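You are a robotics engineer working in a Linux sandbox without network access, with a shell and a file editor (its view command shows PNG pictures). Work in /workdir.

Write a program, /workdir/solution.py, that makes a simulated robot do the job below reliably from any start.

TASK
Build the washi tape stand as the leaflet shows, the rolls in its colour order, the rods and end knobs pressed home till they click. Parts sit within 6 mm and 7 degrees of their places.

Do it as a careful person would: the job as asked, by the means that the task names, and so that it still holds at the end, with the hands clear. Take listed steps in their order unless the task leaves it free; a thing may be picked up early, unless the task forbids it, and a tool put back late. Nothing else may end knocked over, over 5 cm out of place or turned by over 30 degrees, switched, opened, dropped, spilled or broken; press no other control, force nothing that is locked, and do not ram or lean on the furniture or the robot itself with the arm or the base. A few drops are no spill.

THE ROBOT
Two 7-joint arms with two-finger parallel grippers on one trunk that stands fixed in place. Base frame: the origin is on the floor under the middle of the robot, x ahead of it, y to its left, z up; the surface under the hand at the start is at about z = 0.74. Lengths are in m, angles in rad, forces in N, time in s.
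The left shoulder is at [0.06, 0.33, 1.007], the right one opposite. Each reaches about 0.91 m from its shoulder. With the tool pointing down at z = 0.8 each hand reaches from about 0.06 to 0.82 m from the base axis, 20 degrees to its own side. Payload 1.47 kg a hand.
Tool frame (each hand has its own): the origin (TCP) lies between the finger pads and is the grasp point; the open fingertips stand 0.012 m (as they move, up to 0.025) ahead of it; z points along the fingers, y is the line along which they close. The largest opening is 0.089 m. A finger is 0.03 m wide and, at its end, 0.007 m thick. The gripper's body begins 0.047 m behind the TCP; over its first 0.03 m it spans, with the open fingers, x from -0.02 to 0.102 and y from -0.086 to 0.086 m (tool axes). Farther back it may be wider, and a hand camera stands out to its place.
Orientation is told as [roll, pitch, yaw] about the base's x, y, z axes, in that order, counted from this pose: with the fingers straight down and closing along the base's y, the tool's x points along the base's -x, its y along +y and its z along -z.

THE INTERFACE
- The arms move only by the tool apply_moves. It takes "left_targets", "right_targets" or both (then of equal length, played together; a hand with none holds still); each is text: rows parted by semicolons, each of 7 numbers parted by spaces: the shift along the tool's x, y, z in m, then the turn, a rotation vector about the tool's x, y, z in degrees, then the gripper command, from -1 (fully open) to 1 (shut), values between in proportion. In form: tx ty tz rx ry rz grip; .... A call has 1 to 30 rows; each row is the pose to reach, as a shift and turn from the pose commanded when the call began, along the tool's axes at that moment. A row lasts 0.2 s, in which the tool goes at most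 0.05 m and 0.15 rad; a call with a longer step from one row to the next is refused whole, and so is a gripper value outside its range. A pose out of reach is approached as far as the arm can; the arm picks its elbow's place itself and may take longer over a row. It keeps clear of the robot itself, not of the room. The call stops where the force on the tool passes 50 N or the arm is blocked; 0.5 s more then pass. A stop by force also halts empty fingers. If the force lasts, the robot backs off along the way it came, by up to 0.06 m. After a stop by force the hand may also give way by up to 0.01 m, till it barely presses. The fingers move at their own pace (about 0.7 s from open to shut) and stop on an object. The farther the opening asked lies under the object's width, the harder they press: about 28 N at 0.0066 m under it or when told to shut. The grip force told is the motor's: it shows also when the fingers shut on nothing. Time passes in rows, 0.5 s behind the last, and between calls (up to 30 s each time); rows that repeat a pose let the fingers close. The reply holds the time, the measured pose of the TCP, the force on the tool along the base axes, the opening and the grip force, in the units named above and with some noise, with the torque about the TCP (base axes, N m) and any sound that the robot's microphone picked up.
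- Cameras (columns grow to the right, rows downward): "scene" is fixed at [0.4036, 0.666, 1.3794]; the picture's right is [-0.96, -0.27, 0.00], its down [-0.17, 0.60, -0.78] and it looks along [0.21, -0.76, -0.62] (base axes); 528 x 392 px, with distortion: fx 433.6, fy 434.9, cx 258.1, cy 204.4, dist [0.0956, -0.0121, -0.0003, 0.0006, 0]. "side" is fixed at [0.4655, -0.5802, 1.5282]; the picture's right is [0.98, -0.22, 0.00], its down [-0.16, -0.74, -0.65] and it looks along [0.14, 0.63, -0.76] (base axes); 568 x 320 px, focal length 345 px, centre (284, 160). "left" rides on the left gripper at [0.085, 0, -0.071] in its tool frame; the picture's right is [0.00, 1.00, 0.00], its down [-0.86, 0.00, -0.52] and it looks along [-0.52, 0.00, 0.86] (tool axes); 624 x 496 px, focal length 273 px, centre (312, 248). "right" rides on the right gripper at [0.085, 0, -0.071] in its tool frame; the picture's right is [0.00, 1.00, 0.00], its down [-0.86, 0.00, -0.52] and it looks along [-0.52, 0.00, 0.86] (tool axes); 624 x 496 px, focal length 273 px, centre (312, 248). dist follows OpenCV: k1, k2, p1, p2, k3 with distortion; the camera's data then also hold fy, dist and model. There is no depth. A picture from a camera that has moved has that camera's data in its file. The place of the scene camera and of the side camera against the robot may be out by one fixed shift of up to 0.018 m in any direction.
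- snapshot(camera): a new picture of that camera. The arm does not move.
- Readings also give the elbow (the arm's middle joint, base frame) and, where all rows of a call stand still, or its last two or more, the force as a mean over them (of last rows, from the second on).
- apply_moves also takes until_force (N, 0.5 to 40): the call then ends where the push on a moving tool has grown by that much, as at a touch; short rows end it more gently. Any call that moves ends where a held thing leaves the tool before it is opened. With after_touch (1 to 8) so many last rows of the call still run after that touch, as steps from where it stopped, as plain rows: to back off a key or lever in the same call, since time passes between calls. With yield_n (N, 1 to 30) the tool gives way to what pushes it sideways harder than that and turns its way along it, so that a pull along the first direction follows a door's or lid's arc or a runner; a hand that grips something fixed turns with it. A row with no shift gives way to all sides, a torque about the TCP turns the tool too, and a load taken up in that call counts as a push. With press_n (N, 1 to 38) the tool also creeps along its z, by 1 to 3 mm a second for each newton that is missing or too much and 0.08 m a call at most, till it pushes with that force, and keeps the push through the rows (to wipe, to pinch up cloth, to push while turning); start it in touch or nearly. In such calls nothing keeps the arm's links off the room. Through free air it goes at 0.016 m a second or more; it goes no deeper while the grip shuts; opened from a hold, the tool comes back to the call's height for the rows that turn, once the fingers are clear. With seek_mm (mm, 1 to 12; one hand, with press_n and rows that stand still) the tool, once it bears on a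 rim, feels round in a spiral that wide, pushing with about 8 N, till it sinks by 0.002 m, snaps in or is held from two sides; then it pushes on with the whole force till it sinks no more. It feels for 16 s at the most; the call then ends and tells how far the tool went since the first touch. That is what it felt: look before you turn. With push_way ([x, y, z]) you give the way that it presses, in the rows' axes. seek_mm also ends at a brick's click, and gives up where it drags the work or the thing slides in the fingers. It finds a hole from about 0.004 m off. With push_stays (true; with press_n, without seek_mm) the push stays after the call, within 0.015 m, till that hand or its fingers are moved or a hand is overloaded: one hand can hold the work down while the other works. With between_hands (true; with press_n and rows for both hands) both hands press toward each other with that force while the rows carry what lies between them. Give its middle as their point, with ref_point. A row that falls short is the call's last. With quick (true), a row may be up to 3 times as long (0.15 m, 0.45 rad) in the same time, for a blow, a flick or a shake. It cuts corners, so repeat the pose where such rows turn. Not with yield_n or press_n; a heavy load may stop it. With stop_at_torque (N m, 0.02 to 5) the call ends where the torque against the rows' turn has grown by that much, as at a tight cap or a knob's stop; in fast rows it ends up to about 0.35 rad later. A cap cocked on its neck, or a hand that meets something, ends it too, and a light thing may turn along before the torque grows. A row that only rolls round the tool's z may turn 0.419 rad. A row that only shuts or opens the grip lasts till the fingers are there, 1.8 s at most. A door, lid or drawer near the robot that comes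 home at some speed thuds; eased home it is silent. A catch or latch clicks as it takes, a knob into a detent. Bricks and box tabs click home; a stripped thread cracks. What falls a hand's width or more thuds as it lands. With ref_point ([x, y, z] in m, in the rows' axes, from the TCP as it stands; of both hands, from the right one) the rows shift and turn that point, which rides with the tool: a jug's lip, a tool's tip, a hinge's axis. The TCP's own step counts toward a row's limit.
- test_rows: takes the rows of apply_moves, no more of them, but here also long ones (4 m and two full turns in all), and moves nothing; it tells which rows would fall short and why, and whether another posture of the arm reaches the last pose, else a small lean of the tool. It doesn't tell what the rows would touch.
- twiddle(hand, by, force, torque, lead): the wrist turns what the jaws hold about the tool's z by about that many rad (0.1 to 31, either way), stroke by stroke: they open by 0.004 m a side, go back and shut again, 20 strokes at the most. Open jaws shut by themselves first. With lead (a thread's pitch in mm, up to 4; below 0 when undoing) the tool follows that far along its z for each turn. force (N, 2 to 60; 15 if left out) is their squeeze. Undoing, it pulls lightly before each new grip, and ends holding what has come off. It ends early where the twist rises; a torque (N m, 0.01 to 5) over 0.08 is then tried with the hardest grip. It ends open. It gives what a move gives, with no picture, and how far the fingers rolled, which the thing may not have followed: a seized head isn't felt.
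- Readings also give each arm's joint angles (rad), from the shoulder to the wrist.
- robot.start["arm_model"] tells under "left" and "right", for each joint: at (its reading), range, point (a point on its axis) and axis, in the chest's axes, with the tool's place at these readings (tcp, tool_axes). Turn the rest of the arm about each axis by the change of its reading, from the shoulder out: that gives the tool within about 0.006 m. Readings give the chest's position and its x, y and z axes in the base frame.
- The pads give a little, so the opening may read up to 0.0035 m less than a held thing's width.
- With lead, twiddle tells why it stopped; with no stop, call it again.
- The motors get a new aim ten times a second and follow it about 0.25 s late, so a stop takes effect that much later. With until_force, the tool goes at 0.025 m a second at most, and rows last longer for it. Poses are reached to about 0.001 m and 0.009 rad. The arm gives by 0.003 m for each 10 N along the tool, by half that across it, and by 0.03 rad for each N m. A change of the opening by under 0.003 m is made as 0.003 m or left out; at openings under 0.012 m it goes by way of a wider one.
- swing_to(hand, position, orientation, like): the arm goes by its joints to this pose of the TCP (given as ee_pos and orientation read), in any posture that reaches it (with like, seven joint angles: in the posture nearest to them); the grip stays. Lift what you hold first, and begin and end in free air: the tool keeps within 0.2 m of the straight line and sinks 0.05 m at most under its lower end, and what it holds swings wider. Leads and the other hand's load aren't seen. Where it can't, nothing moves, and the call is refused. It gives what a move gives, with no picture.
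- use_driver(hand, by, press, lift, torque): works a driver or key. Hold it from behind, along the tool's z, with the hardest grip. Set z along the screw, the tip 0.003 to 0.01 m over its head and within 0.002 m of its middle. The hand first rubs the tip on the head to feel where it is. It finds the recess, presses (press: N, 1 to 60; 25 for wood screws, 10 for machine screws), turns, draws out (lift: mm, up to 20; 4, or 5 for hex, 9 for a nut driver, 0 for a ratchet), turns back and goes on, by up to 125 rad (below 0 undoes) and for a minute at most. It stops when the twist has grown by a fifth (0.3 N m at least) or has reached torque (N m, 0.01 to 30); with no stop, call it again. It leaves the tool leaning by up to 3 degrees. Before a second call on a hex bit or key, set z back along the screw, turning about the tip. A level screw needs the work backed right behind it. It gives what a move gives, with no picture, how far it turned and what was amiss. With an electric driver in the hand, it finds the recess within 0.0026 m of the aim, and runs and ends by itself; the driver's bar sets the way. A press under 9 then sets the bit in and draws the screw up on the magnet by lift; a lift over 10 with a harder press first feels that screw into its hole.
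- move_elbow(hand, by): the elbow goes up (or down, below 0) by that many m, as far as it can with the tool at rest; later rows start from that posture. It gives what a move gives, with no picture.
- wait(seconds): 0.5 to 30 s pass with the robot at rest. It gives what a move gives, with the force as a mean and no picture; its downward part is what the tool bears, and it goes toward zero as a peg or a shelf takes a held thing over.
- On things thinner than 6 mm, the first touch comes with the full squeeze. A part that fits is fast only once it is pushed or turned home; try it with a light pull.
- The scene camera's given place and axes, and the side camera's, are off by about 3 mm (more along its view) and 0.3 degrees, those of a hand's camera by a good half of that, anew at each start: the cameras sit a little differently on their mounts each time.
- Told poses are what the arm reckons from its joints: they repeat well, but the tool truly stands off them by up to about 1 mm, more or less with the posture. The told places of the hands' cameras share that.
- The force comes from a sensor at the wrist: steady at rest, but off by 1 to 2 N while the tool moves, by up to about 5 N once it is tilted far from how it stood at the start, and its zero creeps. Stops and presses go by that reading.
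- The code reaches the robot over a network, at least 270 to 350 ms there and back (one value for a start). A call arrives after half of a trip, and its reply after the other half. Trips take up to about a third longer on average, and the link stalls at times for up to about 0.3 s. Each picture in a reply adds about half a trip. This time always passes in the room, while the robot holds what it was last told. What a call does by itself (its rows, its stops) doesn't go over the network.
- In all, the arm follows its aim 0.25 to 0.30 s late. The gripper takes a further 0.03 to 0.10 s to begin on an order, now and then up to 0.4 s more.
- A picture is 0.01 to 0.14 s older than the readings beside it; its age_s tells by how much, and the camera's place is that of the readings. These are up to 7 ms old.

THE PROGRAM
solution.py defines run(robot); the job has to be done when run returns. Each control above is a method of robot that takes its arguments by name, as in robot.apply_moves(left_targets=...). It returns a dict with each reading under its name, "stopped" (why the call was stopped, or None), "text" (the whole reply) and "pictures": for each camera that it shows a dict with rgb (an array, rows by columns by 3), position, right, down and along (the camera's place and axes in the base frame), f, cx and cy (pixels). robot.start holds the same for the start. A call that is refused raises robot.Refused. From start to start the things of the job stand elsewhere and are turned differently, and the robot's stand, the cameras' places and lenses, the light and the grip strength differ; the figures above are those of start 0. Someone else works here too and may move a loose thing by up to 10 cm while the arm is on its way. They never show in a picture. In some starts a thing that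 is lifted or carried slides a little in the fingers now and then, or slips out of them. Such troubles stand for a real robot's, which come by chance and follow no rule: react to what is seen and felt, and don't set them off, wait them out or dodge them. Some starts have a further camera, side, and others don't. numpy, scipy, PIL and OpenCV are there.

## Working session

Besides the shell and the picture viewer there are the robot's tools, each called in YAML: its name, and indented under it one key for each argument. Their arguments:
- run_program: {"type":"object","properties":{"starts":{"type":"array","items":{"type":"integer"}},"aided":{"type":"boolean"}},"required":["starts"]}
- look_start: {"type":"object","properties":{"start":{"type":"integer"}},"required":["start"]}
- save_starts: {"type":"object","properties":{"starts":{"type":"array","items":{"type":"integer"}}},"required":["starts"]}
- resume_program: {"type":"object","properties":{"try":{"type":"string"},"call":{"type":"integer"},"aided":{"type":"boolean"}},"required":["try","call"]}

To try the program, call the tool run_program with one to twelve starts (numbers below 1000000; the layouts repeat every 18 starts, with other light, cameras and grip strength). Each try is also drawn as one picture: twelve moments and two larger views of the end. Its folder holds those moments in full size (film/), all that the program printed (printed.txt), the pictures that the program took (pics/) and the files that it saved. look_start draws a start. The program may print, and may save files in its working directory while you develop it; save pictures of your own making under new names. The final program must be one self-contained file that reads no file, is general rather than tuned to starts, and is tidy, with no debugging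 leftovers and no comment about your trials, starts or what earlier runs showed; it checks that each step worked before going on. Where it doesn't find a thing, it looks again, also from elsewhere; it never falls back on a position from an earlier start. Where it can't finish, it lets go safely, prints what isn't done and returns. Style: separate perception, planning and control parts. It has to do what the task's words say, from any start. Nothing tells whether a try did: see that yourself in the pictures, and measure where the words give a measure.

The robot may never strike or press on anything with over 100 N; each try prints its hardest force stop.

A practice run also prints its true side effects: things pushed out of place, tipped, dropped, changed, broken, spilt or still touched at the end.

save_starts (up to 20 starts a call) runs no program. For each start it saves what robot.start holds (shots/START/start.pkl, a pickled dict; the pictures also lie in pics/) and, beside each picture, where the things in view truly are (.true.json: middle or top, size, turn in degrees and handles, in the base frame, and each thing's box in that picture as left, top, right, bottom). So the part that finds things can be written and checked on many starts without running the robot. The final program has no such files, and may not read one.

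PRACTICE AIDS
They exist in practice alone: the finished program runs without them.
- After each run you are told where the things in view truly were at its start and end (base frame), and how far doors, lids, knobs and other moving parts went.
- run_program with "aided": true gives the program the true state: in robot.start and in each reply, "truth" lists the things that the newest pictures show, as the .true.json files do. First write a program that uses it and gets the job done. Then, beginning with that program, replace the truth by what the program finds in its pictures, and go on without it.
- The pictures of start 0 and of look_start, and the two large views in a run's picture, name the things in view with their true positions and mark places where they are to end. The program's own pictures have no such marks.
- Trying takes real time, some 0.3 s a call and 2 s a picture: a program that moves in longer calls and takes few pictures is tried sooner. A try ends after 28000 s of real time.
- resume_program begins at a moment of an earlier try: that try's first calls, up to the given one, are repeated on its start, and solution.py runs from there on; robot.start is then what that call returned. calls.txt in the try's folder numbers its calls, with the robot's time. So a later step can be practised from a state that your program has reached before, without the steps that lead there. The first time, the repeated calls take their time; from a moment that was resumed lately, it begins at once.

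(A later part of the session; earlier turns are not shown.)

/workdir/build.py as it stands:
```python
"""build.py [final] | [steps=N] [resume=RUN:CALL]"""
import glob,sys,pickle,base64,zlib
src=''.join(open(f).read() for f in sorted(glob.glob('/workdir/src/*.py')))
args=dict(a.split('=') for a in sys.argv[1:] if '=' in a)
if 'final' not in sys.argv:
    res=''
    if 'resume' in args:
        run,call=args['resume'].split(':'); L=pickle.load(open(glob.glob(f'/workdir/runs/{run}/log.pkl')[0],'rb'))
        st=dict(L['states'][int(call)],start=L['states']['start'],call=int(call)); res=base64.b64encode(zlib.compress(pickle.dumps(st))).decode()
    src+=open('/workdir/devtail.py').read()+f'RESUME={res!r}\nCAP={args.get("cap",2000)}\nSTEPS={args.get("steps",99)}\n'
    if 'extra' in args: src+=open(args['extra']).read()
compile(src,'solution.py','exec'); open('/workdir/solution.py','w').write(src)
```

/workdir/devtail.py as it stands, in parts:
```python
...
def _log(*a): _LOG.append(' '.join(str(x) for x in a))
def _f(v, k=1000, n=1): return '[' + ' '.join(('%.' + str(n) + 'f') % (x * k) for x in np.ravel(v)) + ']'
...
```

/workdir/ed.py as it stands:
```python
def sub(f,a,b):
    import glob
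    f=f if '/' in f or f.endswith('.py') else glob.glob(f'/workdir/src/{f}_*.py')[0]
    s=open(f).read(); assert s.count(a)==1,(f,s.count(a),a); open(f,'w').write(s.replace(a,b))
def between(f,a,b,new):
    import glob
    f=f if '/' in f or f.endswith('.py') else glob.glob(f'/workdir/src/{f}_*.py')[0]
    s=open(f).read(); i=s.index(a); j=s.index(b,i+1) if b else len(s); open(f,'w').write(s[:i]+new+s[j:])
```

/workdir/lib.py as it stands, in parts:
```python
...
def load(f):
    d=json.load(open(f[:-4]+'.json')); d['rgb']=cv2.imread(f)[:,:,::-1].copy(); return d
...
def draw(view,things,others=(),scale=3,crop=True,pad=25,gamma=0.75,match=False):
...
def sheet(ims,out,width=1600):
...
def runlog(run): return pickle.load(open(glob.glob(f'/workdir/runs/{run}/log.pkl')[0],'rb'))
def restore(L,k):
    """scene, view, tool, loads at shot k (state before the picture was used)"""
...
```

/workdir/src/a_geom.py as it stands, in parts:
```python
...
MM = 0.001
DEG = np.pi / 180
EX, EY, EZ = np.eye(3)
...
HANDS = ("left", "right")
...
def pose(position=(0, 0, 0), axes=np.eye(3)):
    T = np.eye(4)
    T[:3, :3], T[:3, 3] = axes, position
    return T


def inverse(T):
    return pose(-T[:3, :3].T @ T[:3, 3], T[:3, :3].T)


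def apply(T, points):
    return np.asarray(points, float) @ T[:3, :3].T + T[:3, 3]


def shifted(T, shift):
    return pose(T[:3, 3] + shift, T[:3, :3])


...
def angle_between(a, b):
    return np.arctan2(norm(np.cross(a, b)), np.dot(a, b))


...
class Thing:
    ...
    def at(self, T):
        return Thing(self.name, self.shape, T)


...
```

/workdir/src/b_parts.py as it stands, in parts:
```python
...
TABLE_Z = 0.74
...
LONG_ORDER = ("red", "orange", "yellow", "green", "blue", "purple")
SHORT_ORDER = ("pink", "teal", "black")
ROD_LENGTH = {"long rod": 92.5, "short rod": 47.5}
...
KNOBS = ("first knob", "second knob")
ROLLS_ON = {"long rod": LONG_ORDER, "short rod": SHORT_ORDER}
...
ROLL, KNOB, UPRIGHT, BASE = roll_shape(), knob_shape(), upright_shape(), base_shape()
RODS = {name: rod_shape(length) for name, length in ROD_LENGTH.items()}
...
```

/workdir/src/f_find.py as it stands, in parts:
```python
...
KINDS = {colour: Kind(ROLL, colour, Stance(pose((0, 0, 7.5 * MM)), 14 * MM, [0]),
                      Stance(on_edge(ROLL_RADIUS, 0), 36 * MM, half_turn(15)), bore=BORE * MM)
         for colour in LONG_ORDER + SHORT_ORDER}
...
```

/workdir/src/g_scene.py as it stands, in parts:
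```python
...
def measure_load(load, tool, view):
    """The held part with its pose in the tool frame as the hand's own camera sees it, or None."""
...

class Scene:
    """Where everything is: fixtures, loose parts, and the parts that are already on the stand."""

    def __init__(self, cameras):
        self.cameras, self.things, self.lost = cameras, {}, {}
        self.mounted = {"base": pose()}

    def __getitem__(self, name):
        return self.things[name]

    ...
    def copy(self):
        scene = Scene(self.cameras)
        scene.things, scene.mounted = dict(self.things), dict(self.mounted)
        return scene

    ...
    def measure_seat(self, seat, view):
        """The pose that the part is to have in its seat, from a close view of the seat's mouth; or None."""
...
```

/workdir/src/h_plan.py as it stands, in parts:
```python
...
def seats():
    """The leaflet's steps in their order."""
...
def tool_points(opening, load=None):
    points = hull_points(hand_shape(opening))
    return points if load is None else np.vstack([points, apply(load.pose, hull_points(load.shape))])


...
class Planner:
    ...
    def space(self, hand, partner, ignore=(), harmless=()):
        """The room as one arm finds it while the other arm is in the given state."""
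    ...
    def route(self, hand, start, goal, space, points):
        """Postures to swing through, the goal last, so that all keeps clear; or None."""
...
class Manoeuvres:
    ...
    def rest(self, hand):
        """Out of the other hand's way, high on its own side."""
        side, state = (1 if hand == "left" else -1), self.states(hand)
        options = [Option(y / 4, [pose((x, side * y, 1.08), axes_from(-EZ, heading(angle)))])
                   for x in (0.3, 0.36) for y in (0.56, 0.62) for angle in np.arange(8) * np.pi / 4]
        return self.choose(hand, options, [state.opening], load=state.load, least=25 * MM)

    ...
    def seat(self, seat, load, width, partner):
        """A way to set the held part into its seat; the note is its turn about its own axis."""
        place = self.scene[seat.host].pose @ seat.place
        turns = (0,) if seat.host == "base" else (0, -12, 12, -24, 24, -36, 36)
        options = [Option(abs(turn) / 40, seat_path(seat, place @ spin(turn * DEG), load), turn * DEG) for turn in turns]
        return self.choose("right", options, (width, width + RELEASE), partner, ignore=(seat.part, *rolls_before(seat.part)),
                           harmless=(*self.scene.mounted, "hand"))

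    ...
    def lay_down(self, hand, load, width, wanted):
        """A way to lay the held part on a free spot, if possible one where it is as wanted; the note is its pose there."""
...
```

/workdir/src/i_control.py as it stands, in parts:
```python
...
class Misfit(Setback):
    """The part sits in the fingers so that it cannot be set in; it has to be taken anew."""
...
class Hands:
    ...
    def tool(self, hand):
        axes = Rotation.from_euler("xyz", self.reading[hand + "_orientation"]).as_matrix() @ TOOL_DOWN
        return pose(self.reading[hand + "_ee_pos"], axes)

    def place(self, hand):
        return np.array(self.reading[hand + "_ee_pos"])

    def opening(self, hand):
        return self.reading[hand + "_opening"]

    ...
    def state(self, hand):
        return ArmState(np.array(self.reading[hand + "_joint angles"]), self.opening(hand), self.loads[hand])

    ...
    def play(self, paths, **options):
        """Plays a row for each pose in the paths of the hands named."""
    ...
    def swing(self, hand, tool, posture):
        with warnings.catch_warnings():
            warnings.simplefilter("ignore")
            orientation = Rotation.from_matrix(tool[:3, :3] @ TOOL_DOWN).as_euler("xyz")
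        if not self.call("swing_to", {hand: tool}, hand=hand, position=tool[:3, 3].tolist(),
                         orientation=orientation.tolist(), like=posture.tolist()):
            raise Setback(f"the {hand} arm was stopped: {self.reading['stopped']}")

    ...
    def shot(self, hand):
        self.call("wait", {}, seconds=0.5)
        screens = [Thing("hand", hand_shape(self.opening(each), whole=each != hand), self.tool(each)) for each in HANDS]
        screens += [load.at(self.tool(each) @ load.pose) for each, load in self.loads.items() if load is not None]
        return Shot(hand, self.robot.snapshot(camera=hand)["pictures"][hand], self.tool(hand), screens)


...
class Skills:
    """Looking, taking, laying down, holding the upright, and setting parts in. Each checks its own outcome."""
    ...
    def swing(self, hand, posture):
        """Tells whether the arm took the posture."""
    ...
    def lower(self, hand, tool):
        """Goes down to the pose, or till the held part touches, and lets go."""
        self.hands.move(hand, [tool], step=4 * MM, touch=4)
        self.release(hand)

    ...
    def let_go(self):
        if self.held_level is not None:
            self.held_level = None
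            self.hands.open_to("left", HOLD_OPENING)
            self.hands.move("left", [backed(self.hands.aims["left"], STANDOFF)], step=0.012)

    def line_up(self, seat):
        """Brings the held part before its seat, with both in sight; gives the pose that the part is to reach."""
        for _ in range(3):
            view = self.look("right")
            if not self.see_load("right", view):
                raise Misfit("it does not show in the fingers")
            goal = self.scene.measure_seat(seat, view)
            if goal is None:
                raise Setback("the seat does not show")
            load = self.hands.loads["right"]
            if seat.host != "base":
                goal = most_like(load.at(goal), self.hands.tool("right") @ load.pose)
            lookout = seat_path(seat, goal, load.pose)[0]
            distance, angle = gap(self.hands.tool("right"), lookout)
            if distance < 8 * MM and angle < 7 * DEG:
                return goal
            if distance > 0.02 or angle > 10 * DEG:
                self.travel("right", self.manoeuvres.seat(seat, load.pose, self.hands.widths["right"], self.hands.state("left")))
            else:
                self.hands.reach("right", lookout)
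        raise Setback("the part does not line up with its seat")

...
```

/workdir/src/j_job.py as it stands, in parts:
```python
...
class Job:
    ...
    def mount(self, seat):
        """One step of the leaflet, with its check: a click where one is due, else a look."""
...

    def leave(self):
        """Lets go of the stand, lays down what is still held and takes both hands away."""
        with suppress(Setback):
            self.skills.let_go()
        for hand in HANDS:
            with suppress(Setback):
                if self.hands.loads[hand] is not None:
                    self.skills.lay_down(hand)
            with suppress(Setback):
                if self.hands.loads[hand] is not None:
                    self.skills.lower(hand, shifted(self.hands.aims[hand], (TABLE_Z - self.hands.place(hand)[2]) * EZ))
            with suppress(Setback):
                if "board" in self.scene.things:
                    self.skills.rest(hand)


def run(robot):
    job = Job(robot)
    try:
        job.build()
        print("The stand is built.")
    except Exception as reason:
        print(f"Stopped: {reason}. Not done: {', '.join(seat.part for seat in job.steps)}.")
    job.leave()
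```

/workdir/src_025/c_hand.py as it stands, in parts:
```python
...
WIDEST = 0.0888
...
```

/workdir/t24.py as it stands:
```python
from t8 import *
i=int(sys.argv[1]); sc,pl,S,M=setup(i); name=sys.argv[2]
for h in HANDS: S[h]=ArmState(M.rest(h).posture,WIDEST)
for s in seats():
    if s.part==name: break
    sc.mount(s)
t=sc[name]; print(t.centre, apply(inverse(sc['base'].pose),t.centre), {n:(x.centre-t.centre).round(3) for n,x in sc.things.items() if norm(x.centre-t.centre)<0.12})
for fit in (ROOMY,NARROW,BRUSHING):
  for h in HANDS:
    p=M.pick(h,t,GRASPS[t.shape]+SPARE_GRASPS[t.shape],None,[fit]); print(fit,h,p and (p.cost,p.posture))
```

```bash
cd /workdir; grep -h -E "MOUNT|feed gone|!!" runs/025_start*/log.txt | awk '/MOUNT/{p=$3" "$4} /feed gone/{print p, $4, $6}' | awk '{k=$1; g=$(NF-1); t=$NF; if (g<t-8 || g<7) n[k]++; tot[k]++} END{for(k in tot) print k, n[k]+0, tot[k]}'; awk '/MOUNT short rod/,/MOUNT red/' runs/025_start19/log.txt | grep -E "load|feed|measure_seat|!!|hold|enter" | cut -c1-170 | head -40; grep -A1 -E "load long rod" runs/025_start28/log.txt | cut -c1-200;  grep -E "load short rod" runs/025_start18/log.txt | cut -c1-200
```

```text
first 39 49
orange 1 12
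purple 0 11
red 1 12
yellow 0 11
upright 3 14
pink 0 10
short 11 22
long 0 11
second 0 9
black 0 10
teal 0 10
blue 0 11
green 0 11
hold 0.125
enter short rod
  -> load short rod tries 7 best 0.63 d[5.7 -0.1 4.4] t[0.1 6.7 0.0]
  -> measure_seat short rod upright d[-1.7 -0.6 -0.3] t[-0.0 0.2 -0.0] s0.82 n176 cpu0.4
  -> feed gone 0.9 of 21.0 aside [-0.6 0.0 1.0] calls 4
  -> load short rod tries 3 best 0.84 d[2.2 0.0 5.4] t[-0.0 12.8 -0.0]
  -> measure_seat short rod upright d[-1.8 0.1 1.3] t[0.0 0.3 0.0] s0.85 n209 cpu0.4
  -> load short rod tries 1 best 0.85 d[-0.2 0.0 0.2] t[-0.0 -0.0 -0.0]
  -> measure_seat short rod upright d[-1.8 0.4 -0.5] t[0.0 0.5 0.0] s0.79 n230 cpu0.4
  -> feed gone 5.0 of 21.0 aside [-0.7 0.0 0.1] calls 6
  -> load short rod tries 1 best 0.75 d[0.1 0.0 0.6] t[-0.0 0.3 -0.0]
  -> measure_seat short rod upright d[-1.9 -0.3 -0.1] t[-0.0 0.4 0.0] s0.81 n234 cpu0.5
  -> feed gone 5.9 of 21.0 aside [-0.6 0.0 0.1] calls 6
  -> load short rod tries 1 best 0.72 d[-0.3 -0.0 -2.4] t[0.0 -4.6 -0.0]
  -> measure_seat short rod upright d[-1.9 -0.2 -0.7] t[-0.0 0.5 0.0] s0.88 n213 cpu0.4
  -> feed gone 4.8 of 21.0 aside [-0.9 0.0 0.3] calls 6
  -> load short rod tries 1 best 0.90 d[-0.9 0.1 -1.3] t[-0.3 -5.1 -0.3]
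  -> measure_seat short rod upright d[-1.9 -0.4 3.7] t[-0.1 0.3 0.0] s0.92 n241 cpu0.4
  -> feed gone 4.9 of 21.0 aside [-0.8 0.0 1.0] calls 5
  -> load short rod tries 1 best 0.91 d[0.1 -0.0 -0.0] t[0.1 0.3 0.1]
  -> measure_seat short rod upright d[-2.0 -0.5 3.4] t[0.0 0.2 0.0] s0.90 n224 cpu0.4
  -> feed gone 5.1 of 21.0 aside [-1.3 -0.0 0.4] calls 5
  -> load short rod tries 1 best 0.89 d[0.2 -0.1 0.1] t[0.1 1.0 0.1]
  -> measure_seat short rod upright d[-1.9 -0.5 3.5] t[0.0 0.2 0.0] s0.89 n226 cpu0.4
  -> feed gone 4.6 of 21.0 aside [-1.2 -0.0 0.3] calls 5
  -> load short rod tries 1 best 0.90 d[-0.2 0.0 -0.3] t[-0.1 -1.4 -0.1]
  -> measure_seat short rod upright d[-1.9 -0.5 3.6] t[0.0 0.2 0.0] s0.91 n230 cpu0.4
  -> feed gone 16.5 of 21.0 aside [-0.6 -0.0 0.2] calls 9
  -> load long rod tries 2 best 0.84 d[-5.0 -0.0 -1.1] t[-0.0 -0.1 -0.1]
  -> measure_stand base d[-0.5 0.5 -0.8] t[0.0 0.0 -0.1] s0.84 n233 cpu0.0
  -> load short rod tries 6 best 0.79 d[-0.4 0.0 0.4] t[0.0 1.4 -0.1]
  -> load short rod tries 1 best 0.74 d[0.6 0.0 -1.1] t[0.0 0.6 0.1]
```

```bash
cd /workdir; awk '/MOUNT short rod/,/MOUNT red/' runs/025_start19/log.txt | grep -n "shot" | tr '\n' ' '; awk '/MOUNT short rod/,/MOUNT red/' runs/025_start19/log.txt | sed -n '/enter/,$p' | cut -c1-175 | grep -v "measure_stand\|shot" | head -48
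```

```text
6:   shot 18 right 19:   shot 19 left 24:   shot 20 right 35:   shot 21 right 40:   shot 22 right 53:   shot 23 right 66:   shot 24 right 79:   shot 25 right 91:   shot 26 right 103:   shot 27 right 115:   shot 28 right enter short rod
  -> load short rod tries 7 best 0.63 d[5.7 -0.1 4.4] t[0.1 6.7 0.0]
  -> measure_seat short rod upright d[-1.7 -0.6 -0.3] t[-0.0 0.2 -0.0] s0.82 n176 cpu0.4
   143 338s apply R[450.1 88.4 904.1] e[0.3 -0.4 0.3] o23.9 F[-0.9 0.1 -0.4]   
   144 339s apply L[449.9 158.2 886.8] e[0.4 1.9 0.0] o50.2 F[-0.2 3.2 -0.2] R[450.2 90.4 904.5] e[0.3 -2.4 0.7] o23.9 F[-1.9 -4.5 1.4]   
   145 340s apply L[450.2 158.3 886.8] e[0.7 3.8 0.0] o50.2 F[-0.4 6.5 -0.1] R[450.7 90.7 904.2] e[1.0 -4.6 -0.0] o23.9 F[-2.6 -7.8 1.8]   
   146 342s apply L[450.2 158.1 886.7] e[0.7 5.5 -0.1] o50.2 F[-1.8 10.7 0.5] R[451.1 91.0 903.8] e[1.8 -6.8 -1.0] o23.9 F[-2.0 -11.3 1.4]   
   147 343s apply L[449.5 158.6 886.7] e[-0.0 0.5 -0.1] o50.2 F[-0.7 1.3 -0.1] R[449.4 91.3 904.4] e[0.2 0.3 -0.4] o23.9 F[-0.7 -0.6 -0.8]   
  -> feed gone 0.9 of 21.0 aside [-0.6 0.0 1.0] calls 4
   148 345s apply R[449.8 74.3 915.6] e[0.1 -0.5 -0.2] o23.9 F[-0.8 0.4 -0.7]   
  -> load short rod tries 3 best 0.84 d[2.2 0.0 5.4] t[-0.0 12.8 -0.0]
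  -> measure_seat short rod upright d[-1.8 0.1 1.3] t[0.0 0.3 0.0] s0.85 n209 cpu0.4
   151 349s swing R[449.6 68.4 918.8] e[0.3 0.4 0.3] o23.9 F[-1.3 0.4 -0.6] q[0.58 0.15 0.07 2.19 1.27 0.65 1.21] dq0.08  
  -> load short rod tries 1 best 0.85 d[-0.2 0.0 0.2] t[-0.0 -0.0 -0.0]
  -> measure_seat short rod upright d[-1.8 0.4 -0.5] t[0.0 0.5 0.0] s0.79 n230 cpu0.4
   154 353s apply R[450.6 82.1 906.2] e[0.0 0.1 -0.1] o23.9 F[-1.3 0.4 -0.7]   
   155 354s apply L[449.7 158.7 886.7] e[0.2 0.6 -0.1] o50.2 F[-0.6 1.1 0.1] R[450.9 85.7 906.2] e[0.3 -0.3 -0.1] o23.9 F[-1.1 -0.2 -0.5]   
   156 355s apply L[449.9 159.7 886.8] e[0.4 1.9 0.0] o50.2 F[-0.4 3.5 0.1] R[451.3 87.3 905.8] e[0.7 -2.7 -0.5] o23.9 F[-2.8 -5.7 0.1]   
   157 356s apply L[450.2 160.0 886.9] e[0.7 3.5 0.1] o50.2 F[-0.6 7.1 0.0] R[451.5 87.8 905.3] e[1.2 -4.7 -1.2] o23.9 F[-2.2 -6.8 -0.2]   
   158 358s apply L[450.3 160.0 886.9] e[0.8 5.1 0.1] o50.2 F[-0.6 9.7 0.0] R[451.4 88.3 904.1] e[1.1 -6.7 -2.5] o23.9 F[-2.8 -10.0 -1.4]   
   159 359s apply L[451.0 160.4 886.8] e[1.5 7.1 0.0] o50.2 F[-0.3 12.2 0.0] R[452.2 89.1 903.6] e[2.2 -8.4 -2.8] o23.9 F[-2.6 -13.0 -1.9]   
   160 360s apply L[450.0 160.2 886.9] e[0.5 -0.2 0.1] o50.2 F[0.4 1.1 -0.1] R[450.2 88.3 906.3] e[0.3 -0.8 -0.1] o23.9 F[-0.5 -1.1 -1.1]   
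  -> feed gone 5.0 of 21.0 aside [-0.7 0.0 0.1] calls 6
   161 362s apply R[450.4 67.4 918.3] e[-0.1 -0.6 -0.0] o23.9 F[-1.0 0.9 -0.9]   
  -> load short rod tries 1 best 0.75 d[0.1 0.0 0.6] t[-0.0 0.3 -0.0]
  -> measure_seat short rod upright d[-1.9 -0.3 -0.1] t[-0.0 0.4 0.0] s0.81 n234 cpu0.5
   164 366s apply R[451.6 83.0 908.7] e[0.3 -0.3 0.4] o23.9 F[-0.8 0.2 -0.3]   
   165 367s apply L[450.1 160.1 886.8] e[0.6 -0.3 0.0] o50.2 F[0.2 -0.3 -0.1] R[451.2 87.2 908.5] e[-0.1 -0.1 0.2] o23.9 F[-1.1 0.1 -0.5]   
   166 368s apply L[450.0 161.2 886.7] e[0.5 0.8 -0.1] o50.2 F[0.1 1.8 -0.1] R[452.0 88.8 908.0] e[0.7 -2.5 -0.3] o23.9 F[-2.0 -4.4 0.6]   
   167 370s apply L[450.1 161.4 886.7] e[0.6 2.1 -0.1] o50.2 F[0.4 4.2 -0.1] R[452.0 89.2 907.6] e[0.9 -4.6 -0.8] o23.9 F[-1.6 -6.6 -0.6]   
   168 371s apply L[450.4 161.7 886.7] e[0.9 3.7 -0.1] o50.2 F[0.0 8.3 -0.1] R[452.8 89.8 906.7] e[1.7 -6.5 -1.7] o23.9 F[-2.5 -10.0 -0.3]   
   169 372s apply L[451.1 161.6 886.8] e[1.6 5.2 0.0] o50.2 F[-0.3 10.6 0.0] R[453.0 90.4 905.4] e[2.3 -8.4 -3.0] o23.9 F[-2.2 -12.3 -0.8]   
   170 374s apply L[450.0 161.3 886.8] e[0.5 -0.3 0.0] o50.2 F[0.5 1.7 0.0] R[451.4 89.5 908.0] e[0.7 -0.9 -0.4] o23.9 F[-0.6 -1.1 -1.4]   
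  -> feed gone 5.9 of 21.0 aside [-0.6 0.0 0.1] calls 6
   171 376s apply R[451.4 68.8 920.3] e[0.1 -0.5 0.0] o23.9 F[-1.3 0.1 -1.1]   
  -> load short rod tries 1 best 0.72 d[-0.3 -0.0 -2.4] t[0.0 -4.6 -0.0]
  -> measure_seat short rod upright d[-1.9 -0.2 -0.7] t[-0.0 0.5 0.0] s0.88 n213 cpu0.4
   174 380s apply R[450.6 87.8 906.2] e[0.5 -0.1 -0.4] o23.9 F[-1.3 0.3 -0.8]   
   175 381s apply L[450.0 161.4 886.7] e[0.5 -0.2 -0.1] o50.2 F[0.1 -0.3 -0.1] R[450.3 91.6 906.3] e[0.2 -0.3 -0.3] o23.9 F[-1.5 0.6 -1.0]   
   176 382s apply L[450.4 162.7 886.8] e[0.9 1.2 0.0] o50.2 F[0.7 2.7 0.2] R[451.0 92.8 906.0] e[0.9 -3.1 -0.6] o23.9 F[-2.8 -5.1 0.3]   
   177 383s apply L[450.5 162.8 886.8] e[1.0 2.7 0.0] o50.2 F[0.5 5.3 0.2] R[451.0 93.0 905.9] e[1.2 -5.4 -0.9] o23.9 F[-2.6 -7.3 -0.2]   
   178 384s apply L[451.0 163.3 886.6] e[1.5 4.7 -0.2] o50.2 F[0.8 8.6 0.3] R[451.7 94.1 904.9] e[2.1 -6.8 -2.0] o23.9 F[-3.0 -10.2 -0.8]   
   179 385s apply L[451.3 163.4 886.7] e[1.8 6.8 -0.1] o50.2 F[-0.3 11.3 0.3] R[451.8 94.7 903.8] e[2.6 -8.7 -3.1] o23.9 F[-3.0 -12.5 -2.1]   
   180 387s apply L[450.2 163.2 886.8] e[0.7 -0.2 0.0] o50.2 F[0.2 1.0 0.1] R[450.2 93.8 906.9] e[1.0 -0.9 -0.0] o23.9 F[0.4 -0.8 -1.5]   
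  -> feed gone 4.8 of 21.0 aside [-0.9 0.0 0.3] calls 6
   181 389s apply R[449.9 73.6 918.7] e[-0.2 -0.3 0.1] o23.9 F[-1.2 0.7 -0.7]   
  -> load short rod tries 1 best 0.90 d[-0.9 0.1 -1.3] t[-0.3 -5.1 -0.3]
  -> measure_seat short rod upright d[-1.9 -0.4 3.7] t[-0.1 0.3 0.0] s0.92 n241 cpu0.4
```

```bash
cd /workdir; cat > t28.py <<'E'
from lib import *
L=runlog('025_start19'); ims=[]; seat=seats()[2]
for k in (20,22,23,25):
    sc,view,H,shot=restore(L,k)
    l=measure_load(H.loads['right'],shot.tool,view); held=view.screens[-1]
    goal=sc.measure_seat(seat,view)
    tr={t['name']:t for t in L['shots'][k]['truth']}
    print(k,'held centre',held.centre,held.pose[:3,2],'goal',goal[:3,3],'stand hole',(sc['upright'].pose@seat.place)[:3,3],[(n,t['centre'],t.get('tilt'),t.get('yaw')) for n,t in tr.items() if 'upr' in n or 'short' in n])
    view.screens.pop()
    up=sc['upright'].at(goal@inverse(seat.place))
    im=draw(view,[held,up],[held,up],scale=2.2,crop=False)
    ims.append(im[60:800,420:960].copy())
sheet(ims,'v/a.png',2200)
E
OMP_NUM_THREADS=1 python3 t28.py
```

```text
20 held centre [0.4497 0.0846 0.886 ] [-0.0132 -0.993   0.1176] goal [0.4503 0.1411 0.8798] stand hole [0.4498 0.1417 0.881 ] [('upright', [0.45, 0.148, 0.832], 91, 92.0), ('short rod', [0.449, 0.086, 0.882], 73, 158.0)]
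22 held centre [0.4499 0.0907 0.8931] [-0.0119 -0.9999  0.0008] goal [0.4509 0.1421 0.8809] stand hole [0.4503 0.1417 0.881 ] [('upright', [0.45, 0.15, 0.832], 90, -103.0), ('short rod', [0.449, 0.091, 0.895], 93, -175.0)]
23 held centre [0.4505 0.0903 0.8923] [-0.0046 -1.      0.0018] goal [0.4514 0.1438 0.8812] stand hole [0.4509 0.1441 0.881 ] [('upright', [0.45, 0.151, 0.832], 89, -91.0), ('short rod', [0.449, 0.09, 0.895], 96, -171.0)]
25 held centre [0.4499 0.0927 0.8947] [ 0.0061 -0.9963 -0.0857] goal [0.4513 0.1469 0.8808] stand hole [0.451  0.1472 0.881 ] [('upright', [0.45, 0.154, 0.832], 89, -82.0), ('short rod', [0.449, 0.094, 0.895], 95, -172.0)]
```

View /workdir/v/a.png

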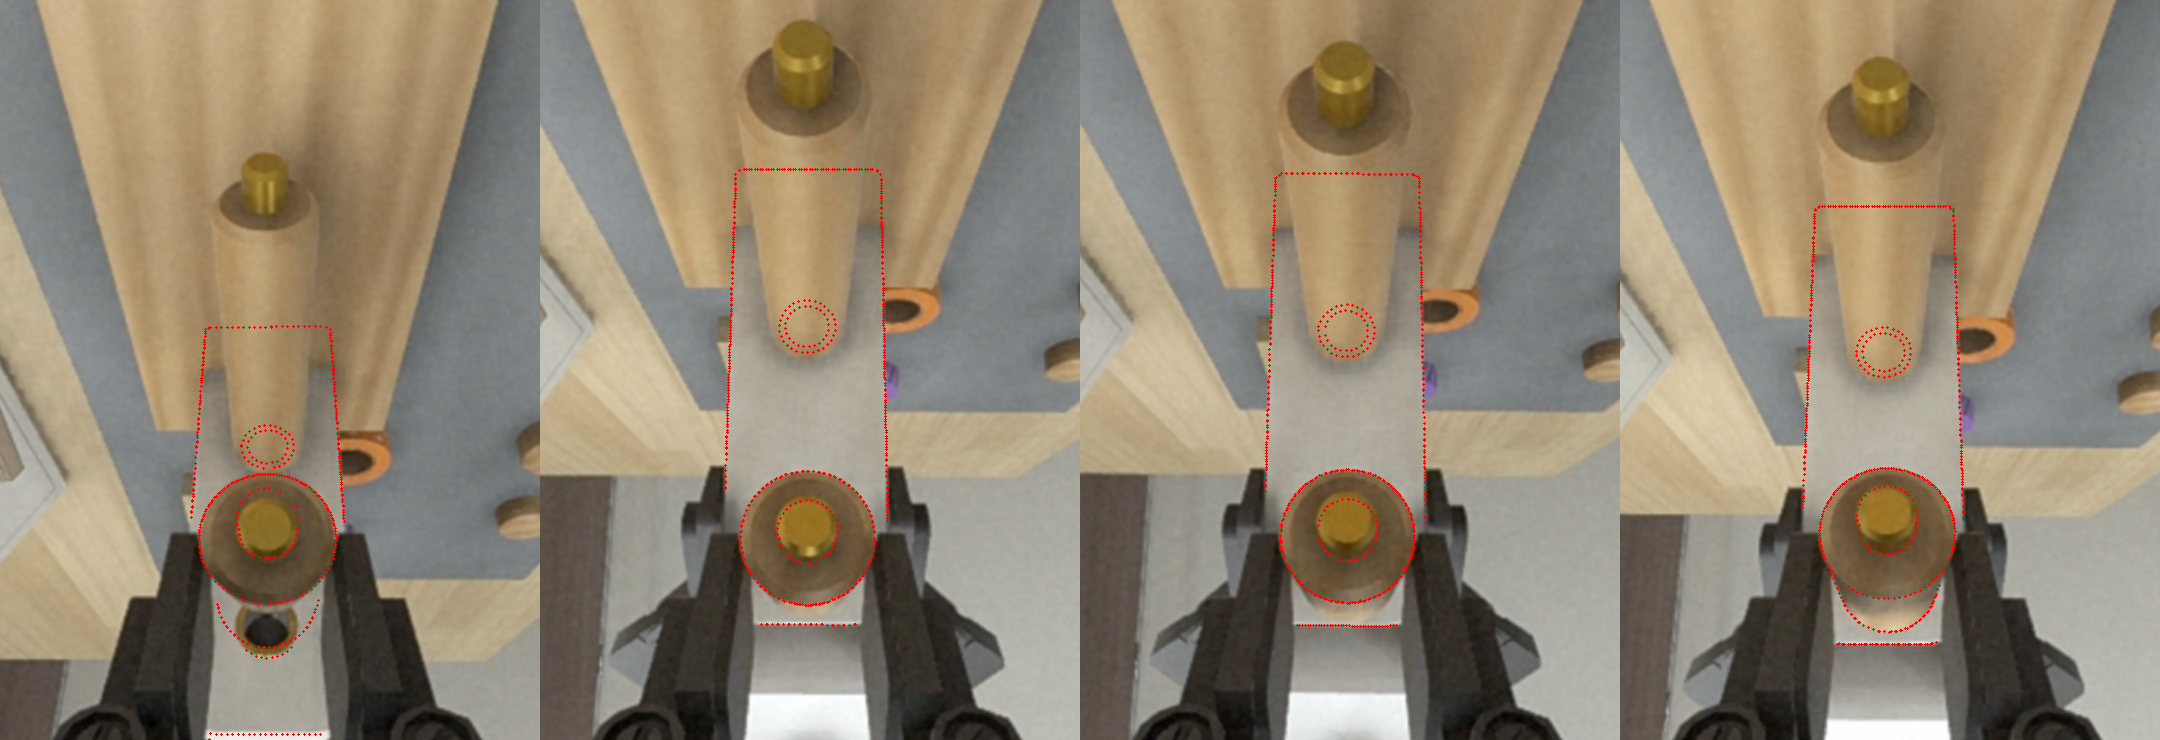

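```bash
cd /workdir; cat > t29.py <<'E'
from lib import *
for f in sorted(glob.glob('runs/02[45]_start*')):
    L=runlog(f[5:]); out=[]
    for k,s in enumerate(L['shots']):
        st=s['state']; l=st['loads'][s['hand']]
        if l and l[0] in RODS and s['hand']=='right' and st['held']:
            sc,v,H,shot=restore(L,k); load=H.loads['right']; m=measure_load(load,shot.tool,v)
            if m is None: out.append('None'); continue
            eye=apply(inverse(m.pose),sc.cameras['right'].mount[:3,3])-ROD_LENGTH[l[0]]*MM*EZ
            eye0=apply(inverse(load.pose),sc.cameras['right'].mount[:3,3])-ROD_LENGTH[l[0]]*MM*EZ
            out.append('%s%.0f/%.0f'%(l[0][0],angle_between(eye,EZ)/DEG,angle_between(eye0,EZ)/DEG))
    print(f[5:],' '.join(out),flush=True)
E
OMP_NUM_THREADS=1 python3 t29.py;  cat t8_q6.txt | tail -n +15
```

```text
024_start0 l45/47
024_start1 l44/44 s34/35
024_start10 l39/40 s36/36 s35/36 s35/35
024_start13 
024_start14 l46/45 s51/53
024_start17 l54/56 s38/38
024_start2 l28/28 s49/51 s46/49
024_start3 l45/45 s50/50
024_start5 l28/28 s8/22
024_start7 l47/47 s53/54
024_start8 l30/29 s54/54 s52/54
024_start9 l39/39
025_start18 l47/46 s37/38
025_start19 l48/47 s20/24 s7/20 s7/7 s6/7 s11/6 s17/11 s17/17 s15/17 s17/15
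025_start22 
025_start24 l29/29 s53/54
025_start26 l47/46 s55/53
025_start27 l48/47 s54/54
025_start28 l37/40 s36/36
025_start29 l47/46 s36/36
025_start30 l40/39 s52/51 s52/52 s52/52
025_start32 l46/46 s36/36 s36/36
025_start33 l45/47 s36/37 s36/36
025_start34 l43/46 s22/23
14 [0.5 0.1] upr:4.3 lon:P3.6 sho:XXX red:3.2 ora:3.7 yel:3.1 gre:3.3 blu:relaylw441.2 pur:relaylw441.3 pin:3.2 tea:2.9 bla:2.9 fir:3.9 sec:P3.3 t=81
15 [0.5  0.15] upr:4.0 lon:P4.2 sho:relaylw241.2 red:3.1 ora:P4.3 yel:3.2 gre:3.1 blu:3.6 pur:P4.1 pin:3.3 tea:3.1 bla:2.9 fir:3.9 sec:P3.4 t=57
```

```bash
cd /workdir; OMP_NUM_THREADS=1 python3 t24.py 14 "short rod"; grep -E "MOUNT|relay|take |lay_down|make_room|clear_round" runs/025_start32/log.txt | head -24 | cut -c1-120; python3 - <<'E'
from ed import *
sub('i','''                raise Misfit("it does not show in the fingers")
''','''                raise Misfit("it does not show in the fingers")
            if is_end_on(self.hands.loads["right"], self.scene.cameras["right"]):
                raise Misfit("it has turned too far in the fingers")
''')
sub('g','''class Scene:
''','''def is_end_on(load, camera):
    """Whether the camera looks so nearly along a held rod that it cannot tell which way the rod points."""
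    eye = apply(inverse(load.pose), camera.mount[:3, 3])
    return load.name in RODS and angle_between(eye - ROD_LENGTH[load.name] * MM * EZ, EZ) < 15 * DEG


class Scene:
''')
between('j','    def leave(self):','def run(robot)','''    def put_away(self, hand):
        """Lays down what the hand holds: on a free spot, or else right where it is."""
        with suppress(Exception):
            self.skills.lay_down(hand)
        if self.hands.loads[hand] is not None:
            self.skills.lower(hand, shifted(self.hands.aims[hand], (TABLE_Z - self.hands.place(hand)[2]) * EZ))

    def leave(self):
        """Lets go of the stand, lays down what is still held and takes both hands away."""
        with suppress(Exception):
            self.skills.let_go()
        for hand in HANDS:
            with suppress(Exception):
                if self.hands.loads[hand] is not None:
                    self.put_away(hand)
            with suppress(Exception):
                if "board" in self.scene.things:
                    self.skills.rest(hand)


''')
E
cat > drop.py <<'E'
# ---- drop test ----
_RNG=[None]; _DROP=[]
_init2=Job.__init__
def _dinit(self, robot):
    rng=_RNG[0]=np.random.default_rng(int(abs(sum(np.asarray(robot.start['pictures']['left']['rgb'],float).ravel()[:5000]))))
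    rod=('short rod','long rod')[rng.integers(2)]; roll=str(rng.choice(LONG_ORDER+SHORT_ORDER))
    for r in ROLLS_ON: ROLLS_ON[r]=(roll,) if r==rod else ()
    _init2(self, robot)
    knob=KNOBS[rod=='long rod']
    self.steps=[s for s in self.steps if s.part in ('upright',rod,roll,knob)]
    _DROP[:]=[n for n,p in (('upright',PDROP[0]),(rod,PDROP[1]),(roll,PDROP[2]),(knob,PDROP[3])) if rng.random()<p]
    print('drops',_DROP,'steps',[s.part for s in self.steps])
Job.__init__=_dinit
_travel=Skills.travel
def _dtravel(self, hand, plan):
    load=self.hands.loads[hand]
    if plan is not None and load is not None and load.name in _DROP and hand=='right' and isinstance(plan.note,float):
        _DROP.remove(load.name); st=self.hands.state(hand)
        way=self.planner.route(hand, st.posture, plan.posture, self.planner.space(hand, self.hands.state('left')), tool_points(st.opening, st.load))
        if way:
            u=_RNG[0].uniform(0.15,1.0)*len(way); k=min(int(u),len(way)-1)
            for q in way[:k]: self.swing(hand,q)
            a=self.hands.state(hand).posture; self.swing(hand,a+(u-k)*(way[k]-a))
            _log('@@ DROP',load.name,_f(apply(self.hands.tool(hand),load.centre)),'base',_f(self.scene['base'].centre))
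            self.hands.grips[hand]=float(1-2*(self.hands.opening(hand)+0.012)/WIDEST); self.hands.play({hand:[self.hands.aims[hand]]*4})
            self.hands.grips[hand]=1.0; self.hands.play({hand:[self.hands.aims[hand]]*4})
    return _travel(self, hand, plan)
Skills.travel=_dtravel
_carry=Job.carry_out
def _dcarry(self, seat):
    try: _carry(self, seat); print('OK',seat.part,int(self.hands.reading['time']))
    except GiveUp as e:
        print('GAVE UP',e); _log('@@ GAVE UP',e)
        if KINDS[seat.part].shape is not ROLL: raise
        for r in ROLLS_ON: ROLLS_ON[r]=()
        for h in HANDS:
            if self.hands.loads[h] is not None: self.put_away(h)
Job.carry_out=_dcarry
PDROP=(0.7,0.7,1,1)
E
python3 build.py cap=1500 extra=drop.py
```

```text
[0.6114 0.2495 0.7521] [0.1088 0.1488 0.0029] {'holder': array([-0.079,  0.072,  0.005]), 'blue': array([-0.091, -0.006,  0.004]), 'short rod': array([0., 0., 0.])}
(0.014, 0.002) left None
(0.014, 0.002) right None
(0.006, 0.002) left None
(0.006, 0.002) right None
(0.005, -0.002) left (np.float64(8.018474837288252), array([-0.873 ,  0.4807,  0.9959,  2.1936, -0.6936,  0.5096, -2.6364]))
(0.005, -0.002) right None
== MOUNT upright after call 26
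make_room
relay blue
take left blue
  -> take left blue True cost 1.2 open 58 cpu0.6
lay_down left
take right upright
  -> take right upright True cost 4.2 open 64 cpu0.8
== MOUNT long rod after call 72
take right long rod
  -> take right long rod True cost 3.3 open 38 cpu6.7
== MOUNT short rod after call 106
relay short rod
take left short rod
  -> take left short rod True cost 6.5 open 73 cpu0.6
lay_down left
take right short rod
  -> take right short rod True cost 2.9 open 38 cpu0.7
== MOUNT red after call 167
take right red
  -> take right red True cost 2.8 open 58 cpu0.5
== MOUNT orange after call 203
take right orange
  -> take right orange True cost 3.2 open 58 cpu6.3
```

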